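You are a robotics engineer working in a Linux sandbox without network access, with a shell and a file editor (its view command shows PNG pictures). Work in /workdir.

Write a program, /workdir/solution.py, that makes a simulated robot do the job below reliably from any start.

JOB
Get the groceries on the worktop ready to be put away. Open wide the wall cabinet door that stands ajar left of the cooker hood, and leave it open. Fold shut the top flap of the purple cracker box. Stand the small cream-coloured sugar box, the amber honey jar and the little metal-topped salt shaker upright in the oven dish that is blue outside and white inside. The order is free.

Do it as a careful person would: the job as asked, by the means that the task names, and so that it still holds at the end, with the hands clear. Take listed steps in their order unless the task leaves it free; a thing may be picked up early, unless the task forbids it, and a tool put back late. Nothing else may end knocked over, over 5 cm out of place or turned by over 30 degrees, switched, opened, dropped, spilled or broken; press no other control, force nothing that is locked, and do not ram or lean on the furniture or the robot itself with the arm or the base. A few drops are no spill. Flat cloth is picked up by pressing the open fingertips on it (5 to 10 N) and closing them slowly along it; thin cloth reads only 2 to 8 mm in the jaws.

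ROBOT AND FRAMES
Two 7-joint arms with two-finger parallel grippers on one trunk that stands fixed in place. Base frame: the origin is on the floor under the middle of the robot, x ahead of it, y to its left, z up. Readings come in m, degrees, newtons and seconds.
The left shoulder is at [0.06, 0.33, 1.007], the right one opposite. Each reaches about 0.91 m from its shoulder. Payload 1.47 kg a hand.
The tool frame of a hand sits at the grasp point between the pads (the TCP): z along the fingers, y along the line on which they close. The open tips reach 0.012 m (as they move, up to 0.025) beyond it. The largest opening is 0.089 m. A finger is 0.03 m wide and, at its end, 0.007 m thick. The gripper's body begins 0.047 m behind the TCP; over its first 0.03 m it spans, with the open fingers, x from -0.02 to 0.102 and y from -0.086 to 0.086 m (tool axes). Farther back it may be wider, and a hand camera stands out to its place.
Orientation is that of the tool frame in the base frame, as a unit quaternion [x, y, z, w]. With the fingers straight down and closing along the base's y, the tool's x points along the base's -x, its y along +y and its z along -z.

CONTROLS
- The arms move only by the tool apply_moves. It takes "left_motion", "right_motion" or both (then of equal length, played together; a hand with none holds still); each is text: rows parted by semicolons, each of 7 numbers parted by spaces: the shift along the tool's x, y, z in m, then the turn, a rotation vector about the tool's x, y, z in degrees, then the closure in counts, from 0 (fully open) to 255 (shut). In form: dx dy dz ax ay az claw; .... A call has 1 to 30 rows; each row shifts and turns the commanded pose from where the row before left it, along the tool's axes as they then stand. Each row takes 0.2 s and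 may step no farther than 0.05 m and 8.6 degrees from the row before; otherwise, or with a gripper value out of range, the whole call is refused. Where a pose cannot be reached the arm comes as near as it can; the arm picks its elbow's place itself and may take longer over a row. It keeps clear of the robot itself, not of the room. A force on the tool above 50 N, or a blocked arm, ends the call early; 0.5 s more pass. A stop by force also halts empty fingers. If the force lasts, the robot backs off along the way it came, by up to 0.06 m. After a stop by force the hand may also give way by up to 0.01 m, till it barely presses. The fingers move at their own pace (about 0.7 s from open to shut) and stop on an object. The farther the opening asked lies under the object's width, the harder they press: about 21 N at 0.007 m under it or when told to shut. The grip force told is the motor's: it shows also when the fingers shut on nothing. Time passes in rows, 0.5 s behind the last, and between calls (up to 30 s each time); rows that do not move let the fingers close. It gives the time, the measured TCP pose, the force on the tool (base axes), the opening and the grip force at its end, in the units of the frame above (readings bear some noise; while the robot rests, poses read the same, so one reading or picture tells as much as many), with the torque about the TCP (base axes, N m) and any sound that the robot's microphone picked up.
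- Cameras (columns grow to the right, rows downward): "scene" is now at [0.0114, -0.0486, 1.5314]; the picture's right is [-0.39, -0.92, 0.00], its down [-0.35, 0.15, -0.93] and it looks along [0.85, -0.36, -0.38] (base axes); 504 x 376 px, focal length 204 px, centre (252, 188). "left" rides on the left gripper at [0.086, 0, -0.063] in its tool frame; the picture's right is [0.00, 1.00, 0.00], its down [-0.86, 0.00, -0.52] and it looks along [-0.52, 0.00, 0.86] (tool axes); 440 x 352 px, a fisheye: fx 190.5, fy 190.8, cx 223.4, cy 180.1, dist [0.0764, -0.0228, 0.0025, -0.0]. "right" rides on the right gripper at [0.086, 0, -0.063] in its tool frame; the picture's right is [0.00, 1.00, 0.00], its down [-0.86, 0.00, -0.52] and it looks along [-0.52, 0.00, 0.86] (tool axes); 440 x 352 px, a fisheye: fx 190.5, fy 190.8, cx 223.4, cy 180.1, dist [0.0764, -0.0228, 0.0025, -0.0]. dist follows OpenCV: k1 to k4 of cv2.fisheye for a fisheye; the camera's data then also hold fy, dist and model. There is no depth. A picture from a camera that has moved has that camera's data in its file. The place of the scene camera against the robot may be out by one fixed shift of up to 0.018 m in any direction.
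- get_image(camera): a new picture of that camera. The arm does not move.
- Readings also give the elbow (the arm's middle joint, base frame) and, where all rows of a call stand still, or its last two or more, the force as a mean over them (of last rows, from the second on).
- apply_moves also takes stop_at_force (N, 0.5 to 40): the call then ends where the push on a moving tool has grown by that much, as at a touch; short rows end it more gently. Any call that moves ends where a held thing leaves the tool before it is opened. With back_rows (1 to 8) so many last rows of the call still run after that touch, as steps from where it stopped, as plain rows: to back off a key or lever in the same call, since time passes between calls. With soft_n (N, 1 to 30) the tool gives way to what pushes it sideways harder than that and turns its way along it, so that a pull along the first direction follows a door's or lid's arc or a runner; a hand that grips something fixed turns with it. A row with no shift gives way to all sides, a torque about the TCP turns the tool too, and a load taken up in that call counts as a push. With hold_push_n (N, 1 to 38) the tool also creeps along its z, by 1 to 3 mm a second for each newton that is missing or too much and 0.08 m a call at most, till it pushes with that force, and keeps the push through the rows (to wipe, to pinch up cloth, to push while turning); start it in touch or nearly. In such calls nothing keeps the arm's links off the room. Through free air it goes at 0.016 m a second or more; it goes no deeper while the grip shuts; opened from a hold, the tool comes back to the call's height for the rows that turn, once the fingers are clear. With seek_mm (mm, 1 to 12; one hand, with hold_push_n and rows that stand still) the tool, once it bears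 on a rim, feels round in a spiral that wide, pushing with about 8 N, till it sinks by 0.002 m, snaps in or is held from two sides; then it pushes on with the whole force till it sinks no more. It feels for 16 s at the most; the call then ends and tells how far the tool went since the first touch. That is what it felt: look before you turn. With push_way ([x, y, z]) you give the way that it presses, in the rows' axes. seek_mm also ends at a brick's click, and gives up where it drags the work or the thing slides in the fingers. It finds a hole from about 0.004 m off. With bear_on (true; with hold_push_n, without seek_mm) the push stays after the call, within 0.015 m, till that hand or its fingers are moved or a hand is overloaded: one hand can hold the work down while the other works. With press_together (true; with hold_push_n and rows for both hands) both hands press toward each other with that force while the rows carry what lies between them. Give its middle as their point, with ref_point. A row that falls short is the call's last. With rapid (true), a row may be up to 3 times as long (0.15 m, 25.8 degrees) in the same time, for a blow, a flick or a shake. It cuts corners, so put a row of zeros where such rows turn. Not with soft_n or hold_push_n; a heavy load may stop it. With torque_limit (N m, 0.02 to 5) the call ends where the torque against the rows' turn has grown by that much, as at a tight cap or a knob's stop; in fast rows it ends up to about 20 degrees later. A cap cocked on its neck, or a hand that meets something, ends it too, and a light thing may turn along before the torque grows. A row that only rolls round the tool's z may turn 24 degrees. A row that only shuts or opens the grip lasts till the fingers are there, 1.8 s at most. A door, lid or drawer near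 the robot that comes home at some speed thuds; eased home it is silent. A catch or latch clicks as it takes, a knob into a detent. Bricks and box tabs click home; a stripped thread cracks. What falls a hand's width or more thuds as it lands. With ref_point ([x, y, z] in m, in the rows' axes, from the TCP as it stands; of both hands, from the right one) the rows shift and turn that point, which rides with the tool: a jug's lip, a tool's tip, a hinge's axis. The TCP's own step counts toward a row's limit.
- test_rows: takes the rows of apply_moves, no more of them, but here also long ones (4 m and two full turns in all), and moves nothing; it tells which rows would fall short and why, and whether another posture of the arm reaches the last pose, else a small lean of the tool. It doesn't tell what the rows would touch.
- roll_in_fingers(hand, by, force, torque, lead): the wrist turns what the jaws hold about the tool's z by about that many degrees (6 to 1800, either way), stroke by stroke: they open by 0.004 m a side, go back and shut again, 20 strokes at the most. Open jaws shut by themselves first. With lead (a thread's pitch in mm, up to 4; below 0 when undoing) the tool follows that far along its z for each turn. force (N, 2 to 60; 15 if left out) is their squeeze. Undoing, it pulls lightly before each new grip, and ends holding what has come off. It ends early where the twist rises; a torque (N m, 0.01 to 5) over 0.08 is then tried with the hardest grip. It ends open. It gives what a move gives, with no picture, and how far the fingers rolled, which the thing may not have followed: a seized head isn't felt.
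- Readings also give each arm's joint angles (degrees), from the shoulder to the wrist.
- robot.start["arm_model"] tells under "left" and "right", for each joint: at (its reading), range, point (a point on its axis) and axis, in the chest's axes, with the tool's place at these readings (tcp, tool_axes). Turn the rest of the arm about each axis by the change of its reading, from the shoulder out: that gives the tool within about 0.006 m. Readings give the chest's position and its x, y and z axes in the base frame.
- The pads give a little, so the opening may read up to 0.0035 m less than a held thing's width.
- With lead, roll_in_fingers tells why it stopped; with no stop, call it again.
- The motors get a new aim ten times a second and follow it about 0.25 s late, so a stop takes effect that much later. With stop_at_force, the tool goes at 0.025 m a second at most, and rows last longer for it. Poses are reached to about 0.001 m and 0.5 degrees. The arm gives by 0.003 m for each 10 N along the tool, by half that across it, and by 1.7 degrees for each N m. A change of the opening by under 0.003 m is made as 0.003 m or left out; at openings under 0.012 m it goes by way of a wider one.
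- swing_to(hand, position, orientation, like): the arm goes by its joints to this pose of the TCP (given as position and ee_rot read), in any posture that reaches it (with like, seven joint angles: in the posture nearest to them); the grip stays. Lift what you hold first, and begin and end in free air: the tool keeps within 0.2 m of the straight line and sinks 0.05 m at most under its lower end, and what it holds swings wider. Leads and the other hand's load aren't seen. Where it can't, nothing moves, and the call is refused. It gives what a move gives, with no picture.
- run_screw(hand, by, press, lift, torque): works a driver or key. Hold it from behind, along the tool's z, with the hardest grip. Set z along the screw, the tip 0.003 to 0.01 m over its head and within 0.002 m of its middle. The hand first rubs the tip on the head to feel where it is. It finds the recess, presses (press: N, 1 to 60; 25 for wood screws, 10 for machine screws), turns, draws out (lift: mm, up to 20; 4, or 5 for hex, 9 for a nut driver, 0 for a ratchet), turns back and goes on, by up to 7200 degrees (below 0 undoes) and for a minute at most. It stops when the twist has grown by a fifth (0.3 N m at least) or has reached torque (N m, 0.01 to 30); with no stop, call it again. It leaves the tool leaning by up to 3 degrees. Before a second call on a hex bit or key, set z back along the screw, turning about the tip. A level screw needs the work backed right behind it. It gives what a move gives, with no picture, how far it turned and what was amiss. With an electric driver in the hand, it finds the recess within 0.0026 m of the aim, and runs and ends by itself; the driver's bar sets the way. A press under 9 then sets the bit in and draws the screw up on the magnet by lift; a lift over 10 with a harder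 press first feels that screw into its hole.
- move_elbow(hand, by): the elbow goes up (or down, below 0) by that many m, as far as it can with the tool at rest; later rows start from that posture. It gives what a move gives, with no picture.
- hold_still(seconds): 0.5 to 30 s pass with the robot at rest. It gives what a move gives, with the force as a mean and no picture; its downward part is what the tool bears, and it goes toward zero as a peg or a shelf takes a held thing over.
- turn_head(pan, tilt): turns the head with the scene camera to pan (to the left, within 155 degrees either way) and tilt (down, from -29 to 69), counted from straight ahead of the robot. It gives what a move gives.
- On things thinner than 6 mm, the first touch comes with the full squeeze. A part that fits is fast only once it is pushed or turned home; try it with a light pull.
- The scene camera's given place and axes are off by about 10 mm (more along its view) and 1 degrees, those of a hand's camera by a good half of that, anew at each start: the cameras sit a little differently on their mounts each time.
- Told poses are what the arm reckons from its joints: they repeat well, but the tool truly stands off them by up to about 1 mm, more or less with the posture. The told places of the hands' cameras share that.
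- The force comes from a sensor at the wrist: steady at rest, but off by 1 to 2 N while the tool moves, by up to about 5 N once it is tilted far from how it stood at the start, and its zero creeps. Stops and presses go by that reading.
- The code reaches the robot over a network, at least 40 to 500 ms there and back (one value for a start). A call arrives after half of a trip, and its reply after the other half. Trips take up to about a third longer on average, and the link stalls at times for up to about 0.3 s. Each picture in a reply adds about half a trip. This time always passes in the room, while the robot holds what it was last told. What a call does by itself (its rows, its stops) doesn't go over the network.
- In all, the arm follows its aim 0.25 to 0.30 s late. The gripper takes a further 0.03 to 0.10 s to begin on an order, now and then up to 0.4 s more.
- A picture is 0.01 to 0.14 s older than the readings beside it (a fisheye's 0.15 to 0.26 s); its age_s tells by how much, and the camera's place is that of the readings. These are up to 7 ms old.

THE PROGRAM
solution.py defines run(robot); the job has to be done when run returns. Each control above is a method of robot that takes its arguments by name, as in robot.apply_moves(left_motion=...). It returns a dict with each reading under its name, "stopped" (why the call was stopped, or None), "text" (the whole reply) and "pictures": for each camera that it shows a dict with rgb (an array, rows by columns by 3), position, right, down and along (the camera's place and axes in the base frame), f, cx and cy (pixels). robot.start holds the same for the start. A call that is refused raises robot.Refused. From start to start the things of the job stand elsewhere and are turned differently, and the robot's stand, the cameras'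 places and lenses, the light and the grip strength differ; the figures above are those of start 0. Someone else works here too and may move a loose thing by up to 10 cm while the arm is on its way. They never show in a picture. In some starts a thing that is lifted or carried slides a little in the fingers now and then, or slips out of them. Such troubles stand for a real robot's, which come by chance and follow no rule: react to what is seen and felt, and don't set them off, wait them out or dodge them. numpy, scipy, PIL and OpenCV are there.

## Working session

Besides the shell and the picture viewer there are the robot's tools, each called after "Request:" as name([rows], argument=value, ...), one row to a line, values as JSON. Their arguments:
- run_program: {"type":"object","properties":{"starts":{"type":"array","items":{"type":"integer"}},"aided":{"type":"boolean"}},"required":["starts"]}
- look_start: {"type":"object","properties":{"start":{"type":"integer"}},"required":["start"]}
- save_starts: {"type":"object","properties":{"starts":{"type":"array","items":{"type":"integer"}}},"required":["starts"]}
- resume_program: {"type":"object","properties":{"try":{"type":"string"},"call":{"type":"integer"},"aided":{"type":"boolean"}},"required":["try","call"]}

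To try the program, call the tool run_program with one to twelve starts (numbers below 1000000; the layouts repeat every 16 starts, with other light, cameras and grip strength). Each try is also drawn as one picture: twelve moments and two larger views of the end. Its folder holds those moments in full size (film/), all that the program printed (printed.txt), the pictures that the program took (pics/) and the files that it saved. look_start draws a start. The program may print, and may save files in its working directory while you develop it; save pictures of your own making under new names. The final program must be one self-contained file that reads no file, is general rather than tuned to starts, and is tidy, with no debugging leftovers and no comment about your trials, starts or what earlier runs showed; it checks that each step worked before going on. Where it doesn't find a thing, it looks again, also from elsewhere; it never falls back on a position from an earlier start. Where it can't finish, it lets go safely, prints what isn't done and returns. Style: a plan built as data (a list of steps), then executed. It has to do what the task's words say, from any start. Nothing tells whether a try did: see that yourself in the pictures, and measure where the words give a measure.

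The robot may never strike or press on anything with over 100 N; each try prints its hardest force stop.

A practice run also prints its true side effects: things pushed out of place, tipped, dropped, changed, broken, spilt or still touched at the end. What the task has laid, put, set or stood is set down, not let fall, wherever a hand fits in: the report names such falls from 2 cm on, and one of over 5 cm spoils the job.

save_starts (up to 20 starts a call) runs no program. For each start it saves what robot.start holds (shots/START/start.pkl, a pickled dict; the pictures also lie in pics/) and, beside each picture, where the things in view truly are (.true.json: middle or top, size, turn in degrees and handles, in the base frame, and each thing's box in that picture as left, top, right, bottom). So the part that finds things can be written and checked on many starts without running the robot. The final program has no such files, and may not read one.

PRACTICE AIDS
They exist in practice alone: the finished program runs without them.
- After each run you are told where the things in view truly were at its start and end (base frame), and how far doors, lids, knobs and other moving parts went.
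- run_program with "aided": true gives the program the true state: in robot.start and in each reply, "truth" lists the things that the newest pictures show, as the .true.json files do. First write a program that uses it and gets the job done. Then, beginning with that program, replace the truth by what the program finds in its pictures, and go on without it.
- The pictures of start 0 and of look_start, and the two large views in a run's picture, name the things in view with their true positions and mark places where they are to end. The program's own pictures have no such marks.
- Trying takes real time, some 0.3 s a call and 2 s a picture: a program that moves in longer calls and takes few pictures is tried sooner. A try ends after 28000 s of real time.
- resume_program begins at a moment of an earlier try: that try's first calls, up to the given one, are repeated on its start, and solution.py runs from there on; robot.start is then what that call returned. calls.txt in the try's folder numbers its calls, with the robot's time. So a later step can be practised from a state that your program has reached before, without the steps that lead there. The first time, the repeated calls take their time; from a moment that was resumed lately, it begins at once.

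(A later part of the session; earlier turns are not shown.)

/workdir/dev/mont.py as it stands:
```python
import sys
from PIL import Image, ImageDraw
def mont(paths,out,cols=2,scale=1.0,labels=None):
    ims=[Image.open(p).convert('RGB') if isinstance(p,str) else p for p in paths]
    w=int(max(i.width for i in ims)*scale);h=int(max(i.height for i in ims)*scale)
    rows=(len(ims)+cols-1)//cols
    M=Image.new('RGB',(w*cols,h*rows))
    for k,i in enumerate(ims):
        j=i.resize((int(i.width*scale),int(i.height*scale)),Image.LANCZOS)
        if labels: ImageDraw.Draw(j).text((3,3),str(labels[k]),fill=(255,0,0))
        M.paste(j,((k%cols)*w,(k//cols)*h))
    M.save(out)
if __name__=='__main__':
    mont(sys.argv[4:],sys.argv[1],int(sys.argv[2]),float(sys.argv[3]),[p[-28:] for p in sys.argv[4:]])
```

View /workdir/dev/m1.png

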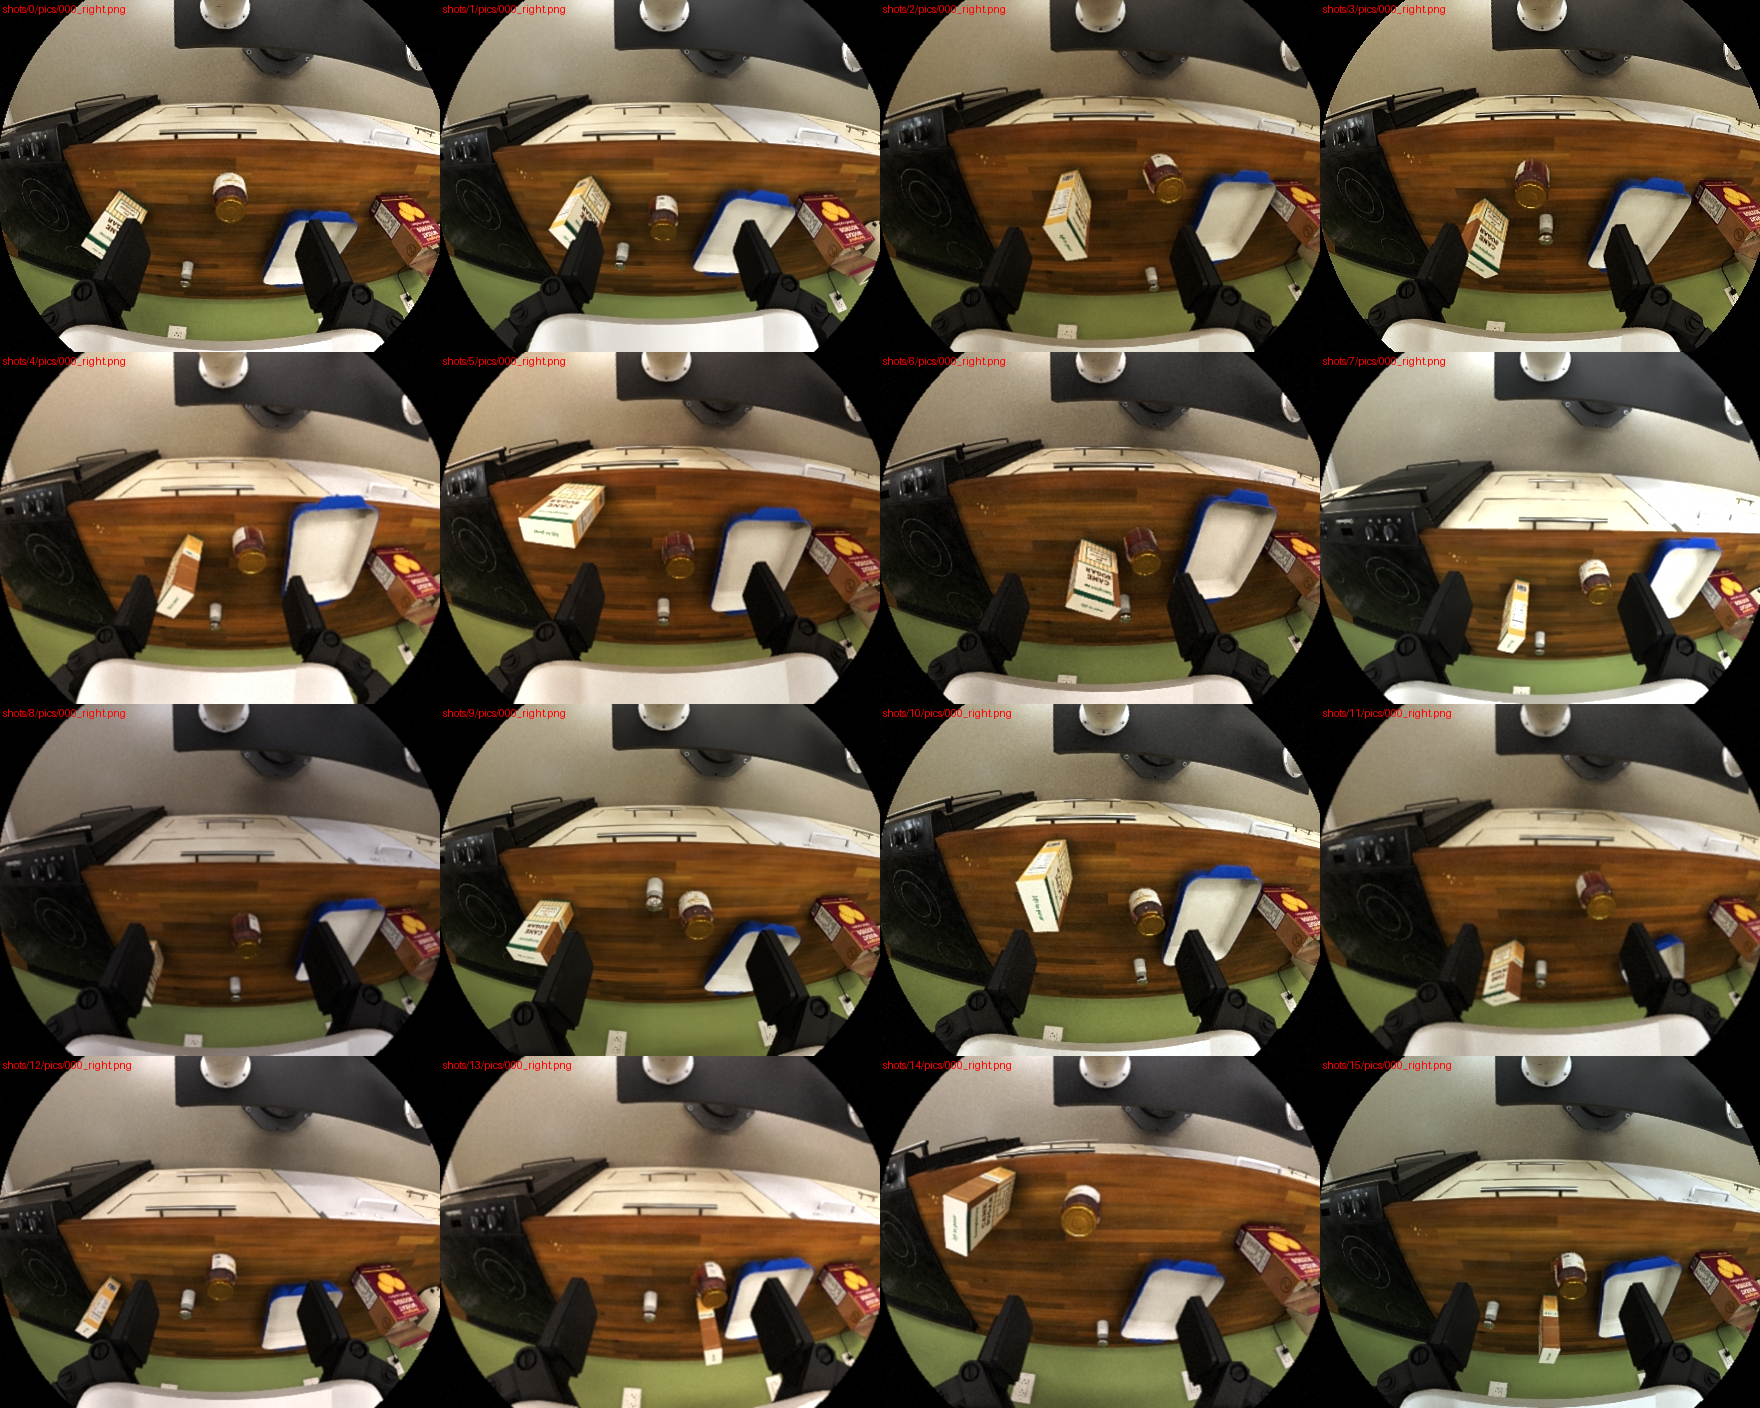

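```bash
cd /workdir; cat > dev/base.py <<'E'
import numpy as np, cv2, json, pickle
from scipy.spatial.transform import Rotation as Rot
def unit(v):
    v=np.asarray(v,float); return v/np.linalg.norm(v,axis=-1,keepdims=True)
class Cam:
    def __init__(s,p):
        s.rgb=p.get('rgb'); s.pos=np.array(p['position'],float)
        R=np.column_stack([p['right'],p['down'],p['along']]); u,_,vt=np.linalg.svd(R); s.R=u@vt
        s.f=np.array([p['f'],p.get('fy',p['f'])]); s.c=np.array([p['cx'],p['cy']]); s.k=np.array(p['dist']) if p.get('model')=='fisheye' else None
    def project(s,P):
        X=(np.asarray(P,float)-s.pos)@s.R
        if s.k is None: return X[...,:2]/np.maximum(X[...,2:],1e-6)*s.f+s.c
        r=np.maximum(np.hypot(X[...,0],X[...,1]),1e-9); t=np.arctan2(r,X[...,2]); t2=t*t
        d=t*(1+t2*(s.k[0]+t2*(s.k[1]+t2*(s.k[2]+t2*s.k[3]))))
        return X[...,:2]*(d/r)[...,None]*s.f+s.c
def rotm(axis,ang):
    K=np.array([[0,-axis[2],axis[1]],[axis[2],0,-axis[0]],[-axis[1],axis[0],0]])
    a=np.asarray(ang)[...,None,None]
    return np.eye(3)+np.sin(a)*K+(1-np.cos(a))*(K@K)
class Arm:
    def __init__(s,start,hand):
        m=start['arm_model'][hand]; C=np.array(start['chest axes']).T; o=np.array(start['chest position'])
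        s.q0=np.radians(m['at']); s.lim=np.radians(m['range'])
        s.pt=np.array(m['point'])@C.T+o; s.ax=unit(np.array(m['axis'])@C.T)
        s.tcp=C@np.array(m['tcp'])+o; s.Rt=C@np.array(m['tool_axes']).T
    def frames(s,q):
        q=np.atleast_2d(q); R=np.tile(np.eye(3),(len(q),1,1)); t=np.zeros((len(q),3)); out=[]
        for j in range(7):
            Rj=rotm(s.ax[j],q[:,j]-s.q0[j])
            t=t+np.einsum('nij,nj->ni',R,s.pt[j]-Rj@s.pt[j]); R=R@Rj; out.append((R,t))
        return out
E
cat > dev/t1.py <<'E'
import sys; sys.path.insert(0,'dev')
from base import *
np.set_printoptions(precision=4,suppress=True)
for s in range(16):
    st=pickle.load(open(f'shots/{s}/start.pkl','rb'))
    o=[]
    for h in('left','right'):
        c=Cam(st['pictures'][h]); R=Rot.from_quat(st[h+'_ee_rot']).as_matrix()
        o+= [R.T@(c.pos-st[h+'_position']), R.T@c.R[:,2]]
    print(s,*o)
st=pickle.load(open(f'shots/0/start.pkl','rb'))
for h in('left','right'):
    a=Arm(st,h)
    F=a.frames(np.zeros(7))
    print(h)
    for j in range(7):
        R,t=F[j]; print(R[0]@a.pt[j]+t[0], R[0]@a.ax[j])
    print(R[0]@a.tcp+t[0], (R[0]@a.Rt).T)
E
python3 dev/t1.py
```

```text
0 [ 0.0859 -0.0002 -0.0634] [-0.519  -0.0003  0.8548] [ 0.0868 -0.0004 -0.0627] [-0.5184  0.      0.8551]
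1 [ 0.0866  0.0001 -0.0636] [-0.5166 -0.0007  0.8562] [ 0.0854  0.0002 -0.0628] [-0.5172  0.0006  0.8559]
2 [ 0.086   0.0001 -0.0635] [-0.5175  0.0008  0.8557] [ 0.0858 -0.0007 -0.0628] [-0.5177  0.0006  0.8556]
3 [ 0.0864 -0.0003 -0.0633] [-0.5177  0.0006  0.8556] [ 0.0868  0.0007 -0.0629] [-0.5181 -0.0005  0.8553]
4 [ 0.0859  0.0003 -0.0637] [-0.5172 -0.0002  0.8558] [ 0.0861 -0.001  -0.0624] [-0.517   0.0006  0.856 ]
5 [ 0.0857 -0.0003 -0.0636] [-0.516   0.0009  0.8566] [ 0.0865 -0.0001 -0.0628] [-0.5169  0.0008  0.856 ]
6 [ 0.0862 -0.0003 -0.0632] [-0.5173 -0.0006  0.8558] [ 0.0864  0.0003 -0.0629] [-0.5175  0.0006  0.8557]
7 [ 0.0858  0.0005 -0.0634] [-0.5181  0.001   0.8553] [ 0.0868 -0.0004 -0.0625] [-0.5183  0.0017  0.8552]
8 [ 0.0863  0.     -0.0638] [-0.5168 -0.0007  0.8561] [ 0.0857  0.0004 -0.0628] [-0.5169 -0.001   0.856 ]
9 [ 0.0867 -0.0001 -0.0637] [-0.5181  0.0007  0.8553] [ 0.0858  0.0004 -0.0631] [-0.5169  0.0011  0.856 ]
10 [ 0.0863 -0.     -0.0637] [-0.5162  0.0017  0.8565] [ 0.086   0.0007 -0.0626] [-0.5165  0.0023  0.8563]
11 [ 0.0859 -0.0001 -0.0634] [-0.5177  0.0007  0.8556] [ 0.0864 -0.0003 -0.0627] [-0.5165 -0.      0.8563]
12 [ 0.0861  0.0001 -0.0634] [-0.5172 -0.001   0.8559] [ 0.0869  0.0001 -0.0629] [-0.5169  0.0003  0.8561]
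13 [ 0.086   0.0001 -0.0633] [-0.5177  0.002   0.8556] [ 0.0867 -0.0004 -0.063 ] [-0.5167  0.0011  0.8562]
14 [ 0.0865 -0.0003 -0.0635] [-0.5169  0.0011  0.856 ] [ 0.0857  0.0006 -0.0629] [-0.5173  0.0013  0.8558]
15 [ 0.0859 -0.0002 -0.0636] [-0.5169 -0.0004  0.8561] [ 0.0872 -0.0004 -0.0628] [-0.5175 -0.0006  0.8557]
left
[0.06   0.3299 1.0069] [ 0.  0. -1.]
[0.06   0.3299 1.0069] [-0.0001  1.      0.    ]
[0.06   0.3299 1.2999] [-0.0001  0.     -1.    ]
[0.1125 0.3299 1.2999] [-0.  1.  0.]
[0.0351 0.3299 1.6424] [-0.0002  0.0001 -1.    ]
[0.0351 0.3299 1.6424] [0.     1.     0.0001]
[-0.041   0.3299  1.7394] [-0.0001  0.0002 -1.    ]
[-0.041   0.3299  1.8892] [[-1.      0.0002  0.0001]
 [-0.0002 -1.     -0.0002]
 [ 0.0001 -0.0002  1.    ]]
right
[ 0.06   -0.3301  1.0069] [0. 0. 1.]
[ 0.06   -0.3301  1.0069] [0.0001 1.     0.    ]
[ 0.06   -0.3301  1.2999] [-0.0001 -0.      1.    ]
[ 0.1125 -0.3301  1.2999] [0.0001 1.     0.    ]
[ 0.035  -0.3301  1.6424] [ 0.0001 -0.      1.    ]
[ 0.035  -0.3301  1.6424] [ 0.0002  1.     -0.    ]
[-0.0409 -0.3301  1.7395] [-0.0001  0.0001  1.    ]
[-0.041  -0.3301  1.8893] [[-1.      0.0002 -0.0001]
 [-0.0002 -1.      0.0001]
 [-0.0001  0.0001  1.    ]]
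```

```bash
cd /workdir; cat > dev/exp_common.py <<'E'
import time, os
np.set_printoptions(precision=4,suppress=True)
def toolR(az,tilt,roll=0):
    """az: heading the fingers lean to, tilt from straight down; roll 0: camera on the far/upper side"""
    a,t=np.radians([az,tilt]); h=np.array([np.cos(a),np.sin(a),0]); up=np.array([0,0,1.])
    z=h*np.sin(t)-up*np.cos(t); x=h*np.cos(t)+up*np.sin(t)
    return np.column_stack([x,np.cross(z,x),z])@Rot.from_euler('z',roll,degrees=True).as_matrix()
class X:
    def __init__(s,robot):
        s.r=robot; s.last=robot.start; s.claw={'left':0,'right':0}; s.log=[]
    def pose(s,h): return np.array(s.last[h+'_position']),Rot.from_quat(s.last[h+'_ee_rot']).as_matrix()
    def rows(s,h,p,R,step=0.04,astep=7,p0R0=None):
        p0,R0=p0R0 or s.pose(h); w=Rot.from_matrix(R0.T@R).as_rotvec()
        n=int(max(1,np.ceil(np.linalg.norm(p-p0)/step),np.ceil(np.degrees(np.linalg.norm(w))/astep)))
        rows=[]
        for i in range(n):
            Ri=R0@Rot.from_rotvec(w*i/n).as_matrix()
            rows.append(list(Ri.T@(p-p0)/n)+list(np.degrees(w)/n)+[s.claw[h]])
        return rows
    def send(s,h,rows,verbose=False,**kw):
        for i in range(0,len(rows),30):
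            txt='; '.join(' '.join('%.5f'%v for v in r[:6])+' %d'%r[6] for r in rows[i:i+30])
            t=time.time(); s.last=s.r.apply_moves(**{h+'_motion':txt},**kw)
            if verbose: print(s.last['text'],list(s.last),list(s.last.get('pictures',{})),time.time()-t)
            if s.last['stopped']: print('STOP',s.last['stopped']); break
        return s.last
    def move(s,h,p,R=None,step=0.04,astep=7,**kw):
        p=np.array(p,float); R=s.pose(h)[1] if R is None else R
        s.send(h,s.rows(h,p,R,step,astep),**kw)
        q,Q=s.pose(h); print('move',h,p,'err',(q-p)*1000,'deg %.2f'%np.degrees(Rot.from_matrix(Q.T@R).magnitude()),'q',s.last[h+'_joint angles'],'F',s.last[h+'_ft_force'],'t',s.last['t'])
    def grip(s,h,c,**kw):
        s.claw[h]=c; s.send(h,[[0]*6+[c]],**kw); print('grip',c,s.last[h+'_opening'],s.last[h+'_grasp_force'])
    def swing(s,h,p,R,like=None):
        kw={} if like is None else {'like':list(like)}
        s.last=s.r.swing_to(hand=h,position=list(map(float,p)),orientation=Rot.from_matrix(R).as_quat().tolist(),**kw)
        print('swing',p,s.last[h+'_position'],s.last[h+'_joint angles'],s.last['stopped'],s.last['t'])
    def pic(s,c,verbose=False):
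        t=time.time(); r=s.r.get_image(camera=c)
        if verbose: print(r['text'],list(r),time.time()-t)
        return r
def truth(r): return {t['name']:t for t in r['truth']}
E
cat > dev/e1.py <<'E'
def run(robot):
    print(os.getcwd(),os.listdir('.'),os.path.exists('/workdir/dev/base.py'), [a for a in dir(robot) if not a.startswith('_')])
    x=X(robot); print(type(robot.start['truth']), str(robot.start['truth'])[:600])
    p,R=x.pose('right')
    x.move('right',p+[0,0,0.01],verbose=True)
    x.pic('right',True)
    print(robot.test_rows(right_motion='-0.6 0 0 0 0 0 0'))
    # roll to camera-forward
    x.move('right',[0.33,-0.33,1.23],toolR(0,0,95))
    x.move('right',[0.33,-0.33,1.23],toolR(0,0,0))
    x.pic('right'); x.pic('scene')
    x.move('right',[0.45,-0.33,1.20],toolR(0,45,0))
    x.pic('right'); x.pic('scene')
    x.move('right',[0.55,-0.33,1.20],toolR(0,60,0))
    x.pic('right'); x.pic('scene')
    x.move('right',[0.40,-0.33,1.20],toolR(0,90,0))
    x.pic('right'); x.pic('scene')
    x.move('right',[0.40,-0.33,1.25],toolR(0,140,0))
    x.pic('right'); x.pic('scene')
    x.grip('right',255,verbose=True)
    x.pic('right')
    print(robot.hold_still(seconds=0.5)['text'])
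E
cat dev/base.py dev/exp_common.py dev/e1.py > solution.py
```

```text
(no output)
```

Request:
run_program(starts=[7], aided=true)

```text
start 7: the program ran to its end; ended at 13 s after 22 calls; force stops 0; side effects: none; picture: runs/003_start7/film.png
truly, at the start (base frame, m): middle wall cabinet right door middle [0.678, -0.489, 1.846], turned to 29.0 degrees (shut 0.0, open 100.0); cracker box flap middle [0.662, 0.29, 1.158], turned to 59.9 degrees (shut 0.0, open 190.0); sugar box middle [0.661, -0.401, 1.0], turned -22.0 degrees; oven dish middle [0.623, 0.062, 0.945], turned -2.0 degrees; honey jar middle [0.579, -0.199, 0.963], turned -88.0 degrees; salt shaker middle [0.909, -0.336, 0.959], turned 166.0 degrees; lid middle [0.579, -0.199, 1.007], turned -88.0 degrees; sugar box flap middle [0.66, -0.405, 1.085], turned to -0.0 degrees (shut 0.0, open 190.0); cracker sleeve middle [0.65, 0.324, 1.019], turned -90.0 degrees; cracker box middle [0.65, 0.29, 1.02], turned -90.0 degrees; cracker sleeve middle [0.65, 0.256, 1.019], turned -70.0 degrees
truly, at the end (base frame, m): middle wall cabinet right door middle [0.678, -0.489, 1.846], turned to 29.0 degrees (shut 0.0, open 100.0); cracker box flap middle [0.662, 0.29, 1.158], turned to 59.9 degrees (shut 0.0, open 190.0); sugar box middle [0.661, -0.401, 1.0], turned -22.0 degrees; oven dish middle [0.623, 0.062, 0.945], turned -2.0 degrees; honey jar middle [0.579, -0.199, 0.963], turned -88.0 degrees; salt shaker middle [0.909, -0.336, 0.959], turned 166.0 degrees; lid middle [0.579, -0.199, 1.007], turned -88.0 degrees; sugar box flap middle [0.66, -0.405, 1.085], turned to -0.0 degrees (shut 0.0, open 190.0); cracker sleeve middle [0.65, 0.324, 1.019], turned -90.0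 degrees; cracker box middle [0.65, 0.29, 1.02], turned -90.0 degrees; cracker sleeve middle [0.65, 0.256, 1.019], turned -70.0 degrees
truly, parts that move: middle wall cabinet right door turns from 0 (shut) to 100 (open) degrees: 29 at the start, 29 to 29 on the way, 29 at the end; cracker box flap turns from 0 (shut) to 190 (open) degrees: 59.9 at the start, 59.9 to 59.9 on the way, 59.9 at the end; sugar box flap turns from 0 (shut) to 190 (open) degrees: -0 at the start, -0 to -0 on the way, -0 at the end
.1] deg 109.11 q [138.8, -72.7, -18.0, 88.1, -46.9, 156.6, -175.4] F [-0.2, -0.3, 0.0] t 7.8
move right [ 0.4  -0.33  1.2 ] err [-69.8   0.4  30.1] deg 123.52 q [138.8, -72.7, -18.0, 88.1, -46.9, 156.6, -175.4] F [-0.1, -0.3, 0.1] t 9.0
move right [ 0.4  -0.33  1.25] err [-69.8   0.3 -19.9] deg 153.61 q [138.8, -72.7, -18.0, 88.1, -46.9, 156.6, -175.4] F [0.0, -0.2, -0.1] t 10.2
t: 12.0
left_position: [0.3272, 0.3303, 1.2294]
left_ee_rot: [-0.001, 1.0, 0.001, 0.0]
left_ft_force: [-0.1, -0.2, -0.1]
left_mean force: [-0.05, -0.05, -0.07]
left_moment: [0.01, -0.01, 0.01]
left_opening: 0.0889
left_grasp_force: 0.0
left_joint angles: [87.0, -51.2, -32.7, 97.0, -31.0, 125.1, -133.8]
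left_elbow: [0.0779, 0.532, 1.2247]
right_position: [0.3302, -0.3296, 1.2301]
right_ee_rot: [-0.67, 0.742, 0.001, -0.002]
right_ft_force: [-0.2, -0.3, 0.0]
right_mean force: [-0.18, -0.28, -0.05]
right_moment: [0.05, -0.04, -0.01]
right_opening: 0.0
right_grasp_force: 21.3
right_joint angles: [138.8, -72.7, -18.0, 88.1, -46.9, 156.6, -175.4]
right_elbow: [0.27, -0.4919, 1.1422]
right joints allow a turn about the tool's z of: [360.0, 0.0]
chest position: [0.0001, 0.0, 1.0068]
chest axes: [[1.0, 0.0, 0.0], [0.0, 1.0, 0.0], [0.0, 0.0, 1.0]] ['stopped', 'text', 't', 'left_position', 'left_ee_rot', 'left_ft_force', 'left_mean force', 'left_moment', 'left_opening', 'left_grasp_force', 'left_joint angles', 'left_elbow', 'right_position', 'right_ee_rot', 'right_ft_force', 'right_mean force', 'right_moment', 'right_opening', 'right_grasp_force', 'right_joint angles', 'right_elbow', "right joints allow a turn about the tool's z of", 'chest position', 'chest axes', 'truth', 'pictures'] [] 0.890639066696167
grip 255 0.0 21.3
t: 13.3
left_position: [0.3272, 0.3303, 1.2294]
left_ee_rot: [-0.001, 1.0, 0.001, 0.0]
left_ft_force: [0.0, 0.0, -0.2]
left_mean force: [-0.04, -0.05, -0.07]
left_moment: [-0.02, 0.0, 0.0]
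left_opening: 0.0889
left_grasp_force: 0.1
left_joint angles: [87.0, -51.2, -32.7, 97.0, -31.0, 125.1, -133.8]
left_elbow: [0.0779, 0.532, 1.2247]
right_position: [0.3302, -0.3297, 1.2301]
right_ee_rot: [-0.67, 0.742, 0.001, -0.002]
right_ft_force: [-0.1, -0.4, -0.1]
right_mean force: [-0.18, -0.28, -0.04]
right_moment: [0.05, -0.03, -0.01]
right_opening: 0.0
right_grasp_force: 21.7
right_joint angles: [138.8, -72.7, -18.0, 88.1, -46.9, 156.6, -175.4]
right_elbow: [0.27, -0.4919, 1.1422]
chest position: [0.0001, 0.0, 1.0068]
chest axes: [[1.0, 0.0, 0.0], [0.0, 1.0, 0.0], [0.0, 0.0, 1.0]]
```

```bash
cd /workdir; ls -R runs/003_start7; head -c 7000 runs/003_start7/printed.txt; cat runs/003_start7/calls.txt
```

```text
runs/003_start7:
calls.txt
film
film.png
pics
printed.txt
solution.py

runs/003_start7/film:
00_0s.png
01_5s.png
02_5s.png
03_6s.png
04_7s.png
05_7s.png
06_8s.png
07_8s.png
08_9s.png
09_11s.png
10_11s.png
11_13s.png

runs/003_start7/pics:
000_left.json
000_left.png
000_right.json
000_right.png
000_scene.json
000_scene.png
002_right.json
002_right.png
007_right.json
007_right.png
008_scene.json
008_scene.png
010_right.json
010_right.png
011_scene.json
011_scene.png
013_right.json
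013_right.png
014_scene.json
014_scene.png
016_right.json
016_right.png
017_scene.json
017_scene.png
019_right.json
019_right.png
020_scene.json
020_scene.png
022_right.json
022_right.png
/workdir/runs/003_start7 ['.link', 'solution.py', 'printed.txt', 'pics'] True ['Refused', 'start']
<class 'list'> [{'name': 'middle wall cabinet right door', 'centre': [0.678, -0.489, 1.846], 'handles': [[0.569, -0.382, 1.59]], 'moves': 'turns', 'axis': [0.0, 0.0, 1.0], 'pivot': [0.763, -0.656, 1.467], 'now': 29.0, 'shut_open': [0.0, 100.0]}, {'name': 'cracker box flap', 'centre': [0.662, 0.29, 1.158], 'handles': [[0.649, 0.29, 1.183]], 'moves': 'turns', 'axis': [0.0, 1.0, 0.0], 'pivot': [0.682, 0.29, 1.127], 'now': 59.9, 'shut_open': [0.0, 190.0]}, {'name': 'sugar box', 'centre': [0.661, -0.401, 1.0], 'size': [0.09, 0.039, 0.171], 'yaw': -22.0, 'tilt': 0, 'foot_top_z': [0.915, 1.086]}, {'name': 'oven dis
t: 0.9
left_position: [0.3272, 0.3303, 1.2294]
left_ee_rot: [-0.001, 1.0, 0.001, 0.0]
left_ft_force: [-0.1, -0.1, 0.0]
left_moment: [0.01, -0.01, 0.0]
left_opening: 0.0889
left_grasp_force: 0.1
left_joint angles: [87.0, -51.2, -32.7, 97.0, -31.0, 125.1, -133.8]
left_elbow: [0.0779, 0.532, 1.2247]
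right_position: [0.3268, -0.3306, 1.2393]
right_ee_rot: [0.0, 1.0, 0.0, 0.0]
right_ft_force: [-0.1, -0.5, -0.2]
right_moment: [0.07, -0.01, -0.01]
right_opening: 0.0889
right_grasp_force: 0.1
right_joint angles: [60.6, -38.9, -28.6, 96.5, -19.8, 117.4, -151.8]
right_elbow: [0.0089, -0.4709, 1.264]
right joints allow a turn about the tool's z of: [360.0, -80.0]
chest position: [0.0001, 0.0, 1.0068]
chest axes: [[1.0, 0.0, 0.0], [0.0, 1.0, 0.0], [0.0, 0.0, 1.0]] ['stopped', 'text', 't', 'left_position', 'left_ee_rot', 'left_ft_force', 'left_moment', 'left_opening', 'left_grasp_force', 'left_joint angles', 'left_elbow', 'right_position', 'right_ee_rot', 'right_ft_force', 'right_moment', 'right_opening', 'right_grasp_force', 'right_joint angles', 'right_elbow', "right joints allow a turn about the tool's z of", 'chest position', 'chest axes', 'truth', 'pictures'] [] 0.6604204177856445
move right [ 0.3269 -0.3301  1.2397] err [-0.1 -0.5 -0.4] deg 0.00 q [60.6, -38.9, -28.6, 96.5, -19.8, 117.4, -151.8] F [-0.1, -0.5, -0.2] t 0.9
taken ['stopped', 'text', 'taken', 'truth', 'pictures'] 0.7503626346588135
{'stopped': None, 'text': 'right hand would fall short: row 1 (row 1: the arm is stretched; short by 0.355 m and 0.0 degrees; no clear posture reaches the last pose from here)', 'right hand would fall short': 'row 1 (row 1: the arm is stretched; short by 0.355 m and 0.0 degrees; no clear posture reaches the last pose from here)', 'truth': [{'name': 'middle wall cabinet right door', 'centre': [0.678, -0.489, 1.846], 'handles': [[0.569, -0.382, 1.59]], 'moves': 'turns', 'axis': [0.0, 0.0, 1.0], 'pivot': [0.763, -0.656, 1.467], 'now': 29.0, 'shut_open': [0.0, 100.0]}, {'name': 'cracker box flap', 'centre': [0.662, 0.29, 1.158], 'handles': [[0.649, 0.29, 1.183]], 'moves': 'turns', 'axis':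 [0.0, 1.0, 0.0], 'pivot': [0.682, 0.29, 1.127], 'now': 59.9, 'shut_open': [0.0, 190.0]}, {'name': 'sugar box', 'centre': [0.661, -0.401, 1.0], 'size': [0.09, 0.039, 0.171], 'yaw': -22.0, 'tilt': 0, 'foot_top_z': [0.915, 1.086]}, {'name': 'oven dish', 'centre': [0.623, 0.062, 0.945], 'size': [0.35, 0.22, 0.06], 'yaw': -2.0, 'tilt': 0, 'foot_top_z': [0.915, 0.975], 'handles': [[0.456, 0.068, 0.971], [0.79, 0.056, 0.971]]}, {'name': 'honey jar', 'centre': [0.579, -0.199, 0.963], 'size': [0.07, 0.07, 0.096], 'yaw': -88.0, 'tilt': 0, 'foot_top_z': [0.915, 1.011]}, {'name': 'salt shaker', 'centre': [0.909, -0.336, 0.959], 'size': [0.042, 0.042, 0.088], 'yaw': 166.0, 'tilt': 0, 'foot_top_z': [0.915, 1.003]}, {'name': 'lid', 'centre': [0.579, -0.199, 1.007], 'size': [0.06, 0.059, 0.014], 'yaw': -88.0, 'tilt': 0, 'foot_top_z': [1.0, 1.014]}, {'name': 'sugar box flap', 'centre': [0.66, -0.405, 1.085], 'handles': [[0.653, -0.42, 1.087]], 'moves': 'turns', 'axis': [-0.92, 0.38, 0.0], 'pivot': [0.668, -0.383, 1.087], 'now': -0.0, 'shut_open': [0.0, 190.0]}, {'name': 'cracker sleeve', 'centre': [0.65, 0.324, 1.019], 'size': [0.053, 0.053, 0.201], 'yaw': -90.0, 'tilt': 0, 'foot_top_z': [0.919, 1.12]}, {'name': 'cracker box', 'centre': [0.65, 0.29, 1.02], 'size': [0.15, 0.064, 0.211], 'yaw': -90.0, 'tilt': 0, 'foot_top_z': [0.915, 1.126]}, {'name': 'cracker sleeve', 'centre': [0.65, 0.256, 1.019], 'size': [0.053, 0.053, 0.201], 'yaw': -70.0, 'tilt': 0, 'foot_top_z': [0.919, 1.12]}], 'pictures': {}}
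move right [ 0.33 -0.33  1.23] err [0.4 0.  0.2] deg 0.77 q [138.9, -72.7, -17.8, 88.1, -46.9, 156.6, -175.4] F [0.1, -0.5, 0.1] t 4.4
move right [ 0.33 -0.33  1.23] err [0.2 0.4 0.1] deg 95.84 q [138.8, -72.7, -18.0, 88.1, -46.9, 156.6, -175.4] F [-0.2, -0.4, 0.0] t 5.3
move right [ 0.45 -0.33  1.2 ] err [-119.8    0.3   30.1] deg 103.55 q [138.8, -72.7, -18.0, 88.1, -46.9, 156.6, -175.4] F [-0.2, -0.3, -0.1] t 6.6
move right [ 0.55 -0.33  1.2 ] err [-219.8    0.3   30.1] deg 109.11 q [138.8, -72.7, -18.0, 88.1, -46.9, 156.6, -175.4] F [-0.2, -0.3, 0.0] t 7.8
move right [ 0.4  -0.33  1.2 ] err [-69.8   0.4  30.1] deg 123.52 q [138.8, -72.7, -18.0, 88.1, -46.9, 156.6, -175.4] F [-0.1, -0.3, 0.1] t 9.0
move right [ 0.4  -0.33  1.25] err [-69.8   0.3 -19.9] deg 153.61 q [138.8, -72.7, -18.0, 88.1, -46.9, 156.6, -175.4] F [0.0, -0.2, -0.1] t 10.2
t: 12.0
left_position: [0.3272, 0.3303, 1.2294]
left_ee_rot: [-0.001, 1.0, 0.001, 0.0]
left_ft_force: [-0.1, -0.2, -0.1]
left_mean force: [-0.05, -0.05, -0.07]
left_moment: [0.01, -0.01, 0.01]
left_opening: 0.0889
left_grasp_force: 0.0
left_joint angles: [87.0, -51.2, -32.7, 97.0, -31.0, 125.1, -133.8]
left_elbow: [0.0779, 0.532, 1.2247]
right_position: [0.3302, -0.3296, 1.2301]
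right_ee_rot: [-0.67, 0.742, 0.001, -0.002]
right_ft_force: [-0.2, -0.3, 0.0]
right_mean force: [-0.18, -0.28, -0.05]
right_moment: [0.05, -0.04, -0.01]
right_opening: 0.0
right_grasp_force: 21.3
right_joint angles: [138.8, -72.7, -18.0, 88.1, -46.9, 156.6, -175.4]
right_elbow: [0.27, -0.4919, 1.1422]
right joints allow a turn about the tool's z of: [360.0, 0.0]
chest position: [0.0001, 0.0, 1.0068]
chest axes: [[1.0, 0.0, 0.0], [0.0, 1.0, 0.0], [0.0, 0.0, 1.0]] ['stopped', 'text', 't', 'left_position', 'left_ee_rot', 'left_ft_force', 'left_mean force', 'left_moment', 'left_opening', 'left_grasp_force', 'left_joint angles', 'left_elbow', 'right_position', 'right_ee_rot', 'right_ft_force', 'right_mean force', 'right_moment', 'right_opening', 'right_grasp_force', 'right_joint angles', 'right_elbow', "right joints allow a turn about the tool's z of", 'chest position', 'chest axes', 'truth', 'pictures'] [] 0.890639066696167
grip 255 0.0 21.3
t: 13.3
left_position: [0.3272, 0.3303, 1.2294]
left_ee_rot: [-0.001, 1.0, 0.001, 0.0]
left_ft_force: [0.0, 0.0, -0.2]
left_mean force: [-0.04, -0.05, -0.07]
left_moment: [-0.02, 0.0, 0.0]
left_opening: 0.0889
left_grasp_force: 0.1
left_joint angles: [87.0, -51.2, -32.7, 97.0, -31.0, 125.1, -133.8]
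left_elbow: [0.0779, 0.532, 1.2247]
right_position: [0.3302, -0.3297, 1.2301]
right_ee_rot: [-0.67, 0.742, 0.001, -0.002]
right_ft_force: [-0.1, -0.4, -0.1]
right_mean force: [-0.181 0.9 s apply_moves
2 1.0 s get_image
3 1.1 s test_rows
4 4.4 s apply_moves
5 5.3 s apply_moves
6 5.4 s get_image
7 5.6 s get_image
8 6.6 s apply_moves
9 6.7 s get_image
10 6.9 s get_image
11 7.8 s apply_moves
12 7.9 s get_image
13 8.1 s get_image
14 9.0 s apply_moves
15 9.1 s get_image
16 9.3 s get_image
17 10.2 s apply_moves
18 10.3 s get_image
19 10.5 s get_image
20 12.0 s apply_moves
21 12.2 s get_image
22 13.3 s hold_still
```

```bash
cd /workdir; cat > dev/e1.py <<'E'
def run(robot):
    x=X(robot)
    x.move('right',[0.33,-0.33,1.20],toolR(0,0,-120))
    x.move('right',[0.33,-0.33,1.20],toolR(0,0,-60))
    x.move('right',[0.33,-0.33,1.20],toolR(0,0,0))
    x.pic('right'); x.pic('scene')
    x.move('right',[0.45,-0.33,1.20],toolR(0,45,0))
    x.pic('right'); x.pic('scene')
    x.move('right',[0.55,-0.33,1.20],toolR(0,60,0))
    x.pic('right'); x.pic('scene')
    x.move('right',[0.55,-0.33,1.25],toolR(0,90,0))
    x.pic('right'); x.pic('scene')
    x.move('right',[0.45,-0.33,1.35],toolR(0,120,0))
    x.pic('right'); x.pic('scene')
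    x.move('right',[0.42,-0.33,1.42],toolR(-20,140,0))
    x.pic('right'); x.pic('scene')
    x.grip('right',255)
    x.pic('right')
E
cat dev/base.py dev/exp_common.py dev/e1.py > solution.py
```

```text
(no output)
```

Request:
run_program(starts=[7], aided=true)

```text
start 7: the program ran to its end; ended at 20 s after 22 calls; force stops 0; side effects: none; picture: runs/004_start7/film.png
truly, at the start (base frame, m): middle wall cabinet right door middle [0.678, -0.489, 1.846], turned to 29.0 degrees (shut 0.0, open 100.0); cracker box flap middle [0.662, 0.29, 1.158], turned to 59.9 degrees (shut 0.0, open 190.0); sugar box middle [0.661, -0.401, 1.0], turned -22.0 degrees; oven dish middle [0.623, 0.062, 0.945], turned -2.0 degrees; honey jar middle [0.579, -0.199, 0.963], turned -88.0 degrees; salt shaker middle [0.909, -0.336, 0.959], turned 166.0 degrees; lid middle [0.579, -0.199, 1.007], turned -88.0 degrees; sugar box flap middle [0.66, -0.405, 1.085], turned to -0.0 degrees (shut 0.0, open 190.0); cracker sleeve middle [0.65, 0.324, 1.019], turned -90.0 degrees; cracker box middle [0.65, 0.29, 1.02], turned -90.0 degrees; cracker sleeve middle [0.65, 0.256, 1.019], turned -70.0 degrees
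truly, at the end (base frame, m): middle wall cabinet right door middle [0.678, -0.489, 1.846], turned to 29.0 degrees (shut 0.0, open 100.0); cracker box flap middle [0.662, 0.29, 1.158], turned to 59.9 degrees (shut 0.0, open 190.0); sugar box middle [0.661, -0.401, 1.0], turned -22.0 degrees; oven dish middle [0.623, 0.062, 0.945], turned -2.0 degrees; honey jar middle [0.579, -0.199, 0.963], turned -88.0 degrees; salt shaker middle [0.909, -0.336, 0.959], turned 166.0 degrees; cracker sleeve middle [0.65, 0.324, 1.019], turned -90.0 degrees; cracker box middle [0.65, 0.29, 1.02], turned -90.0 degrees; cracker sleeve middle [0.65, 0.256, 1.019], turned -70.0 degrees; sugar box flap middle [0.66, -0.405, 1.085], turned to -0.0 degrees (shut 0.0, open 190.0)
truly, parts that move: middle wall cabinet right door turns from 0 (shut) to 100 (open) degrees: 29 at the start, 29 to 29 on the way, 29 at the end; cracker box flap turns from 0 (shut) to 190 (open) degrees: 59.9 at the start, 59.9 to 59.9 on the way, 59.9 at the end; sugar box flap turns from 0 (shut) to 190 (open) degrees: -0 at the start, -0 to -0 on the way, -0 at the end
move right [ 0.33 -0.33  1.2 ] err [ 0.5  0.1 -0.3] deg 0.20 q [39.9, -37.2, -21.3, 107.0, -13.2, 107.9, -101.3] F [-0.2, -0.3, 0.2] t 2.5
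move right [ 0.33 -0.33  1.2 ] err [-0.5 -0.2  0. ] deg 0.11 q [21.6, -34.5, -11.9, 107.6, -7.1, 106.1, -50.3] F [0.2, -0.2, -0.2] t 4.9
move right [ 0.33 -0.33  1.2 ] err [0.1 0.7 0. ] deg 0.26 q [4.5, -33.0, -2.4, 107.6, -1.5, 105.4, 2.1] F [-0.1, -0.7, 0.0] t 7.4
move right [ 0.45 -0.33  1.2 ] err [-0.2  0.1  0.3] deg 0.27 q [4.8, -47.6, -3.2, 137.4, -4.7, 45.2, 3.7] F [0.2, -0.7, -0.2] t 9.9
move right [ 0.55 -0.33  1.2 ] err [-0.6  0.1  0. ] deg 0.26 q [3.9, -32.4, -3.9, 139.2, -6.1, 13.3, 4.3] F [0.3, -1.1, 0.2] t 11.5
move right [ 0.55 -0.33  1.25] err [0.2 0.5 0.3] deg 0.16 q [-5.8, -27.4, 3.5, 149.5, -4.8, -32.3, 5.7] F [-0.2, -0.6, -0.1] t 13.6
move right [ 0.45 -0.33  1.35] err [-1.  -0.3 -0.2] deg 0.30 q [-6.8, -33.1, 4.4, 156.0, -1.5, -63.3, 4.3] F [0.0, -0.6, 0.7] t 15.6
move right [ 0.42 -0.33  1.42] err [ 1.1  0.4 -0.2] deg 0.37 q [-15.8, -23.1, 23.4, 142.8, 23.3, -82.8, -17.6] F [-0.2, -0.8, -0.7] t 17.5
grip 255 0.0 21.7
```

```bash
cd /workdir; python3 dev/mont.py dev/m1.png 3 1.3 $(ls runs/004_start7/pics/*right.png | tail -n +2);  python3 dev/mont.py dev/m2.png 3 1.2 $(ls runs/004_start7/pics/*scene.png | tail -n +2)
```

```text
(no output)
```

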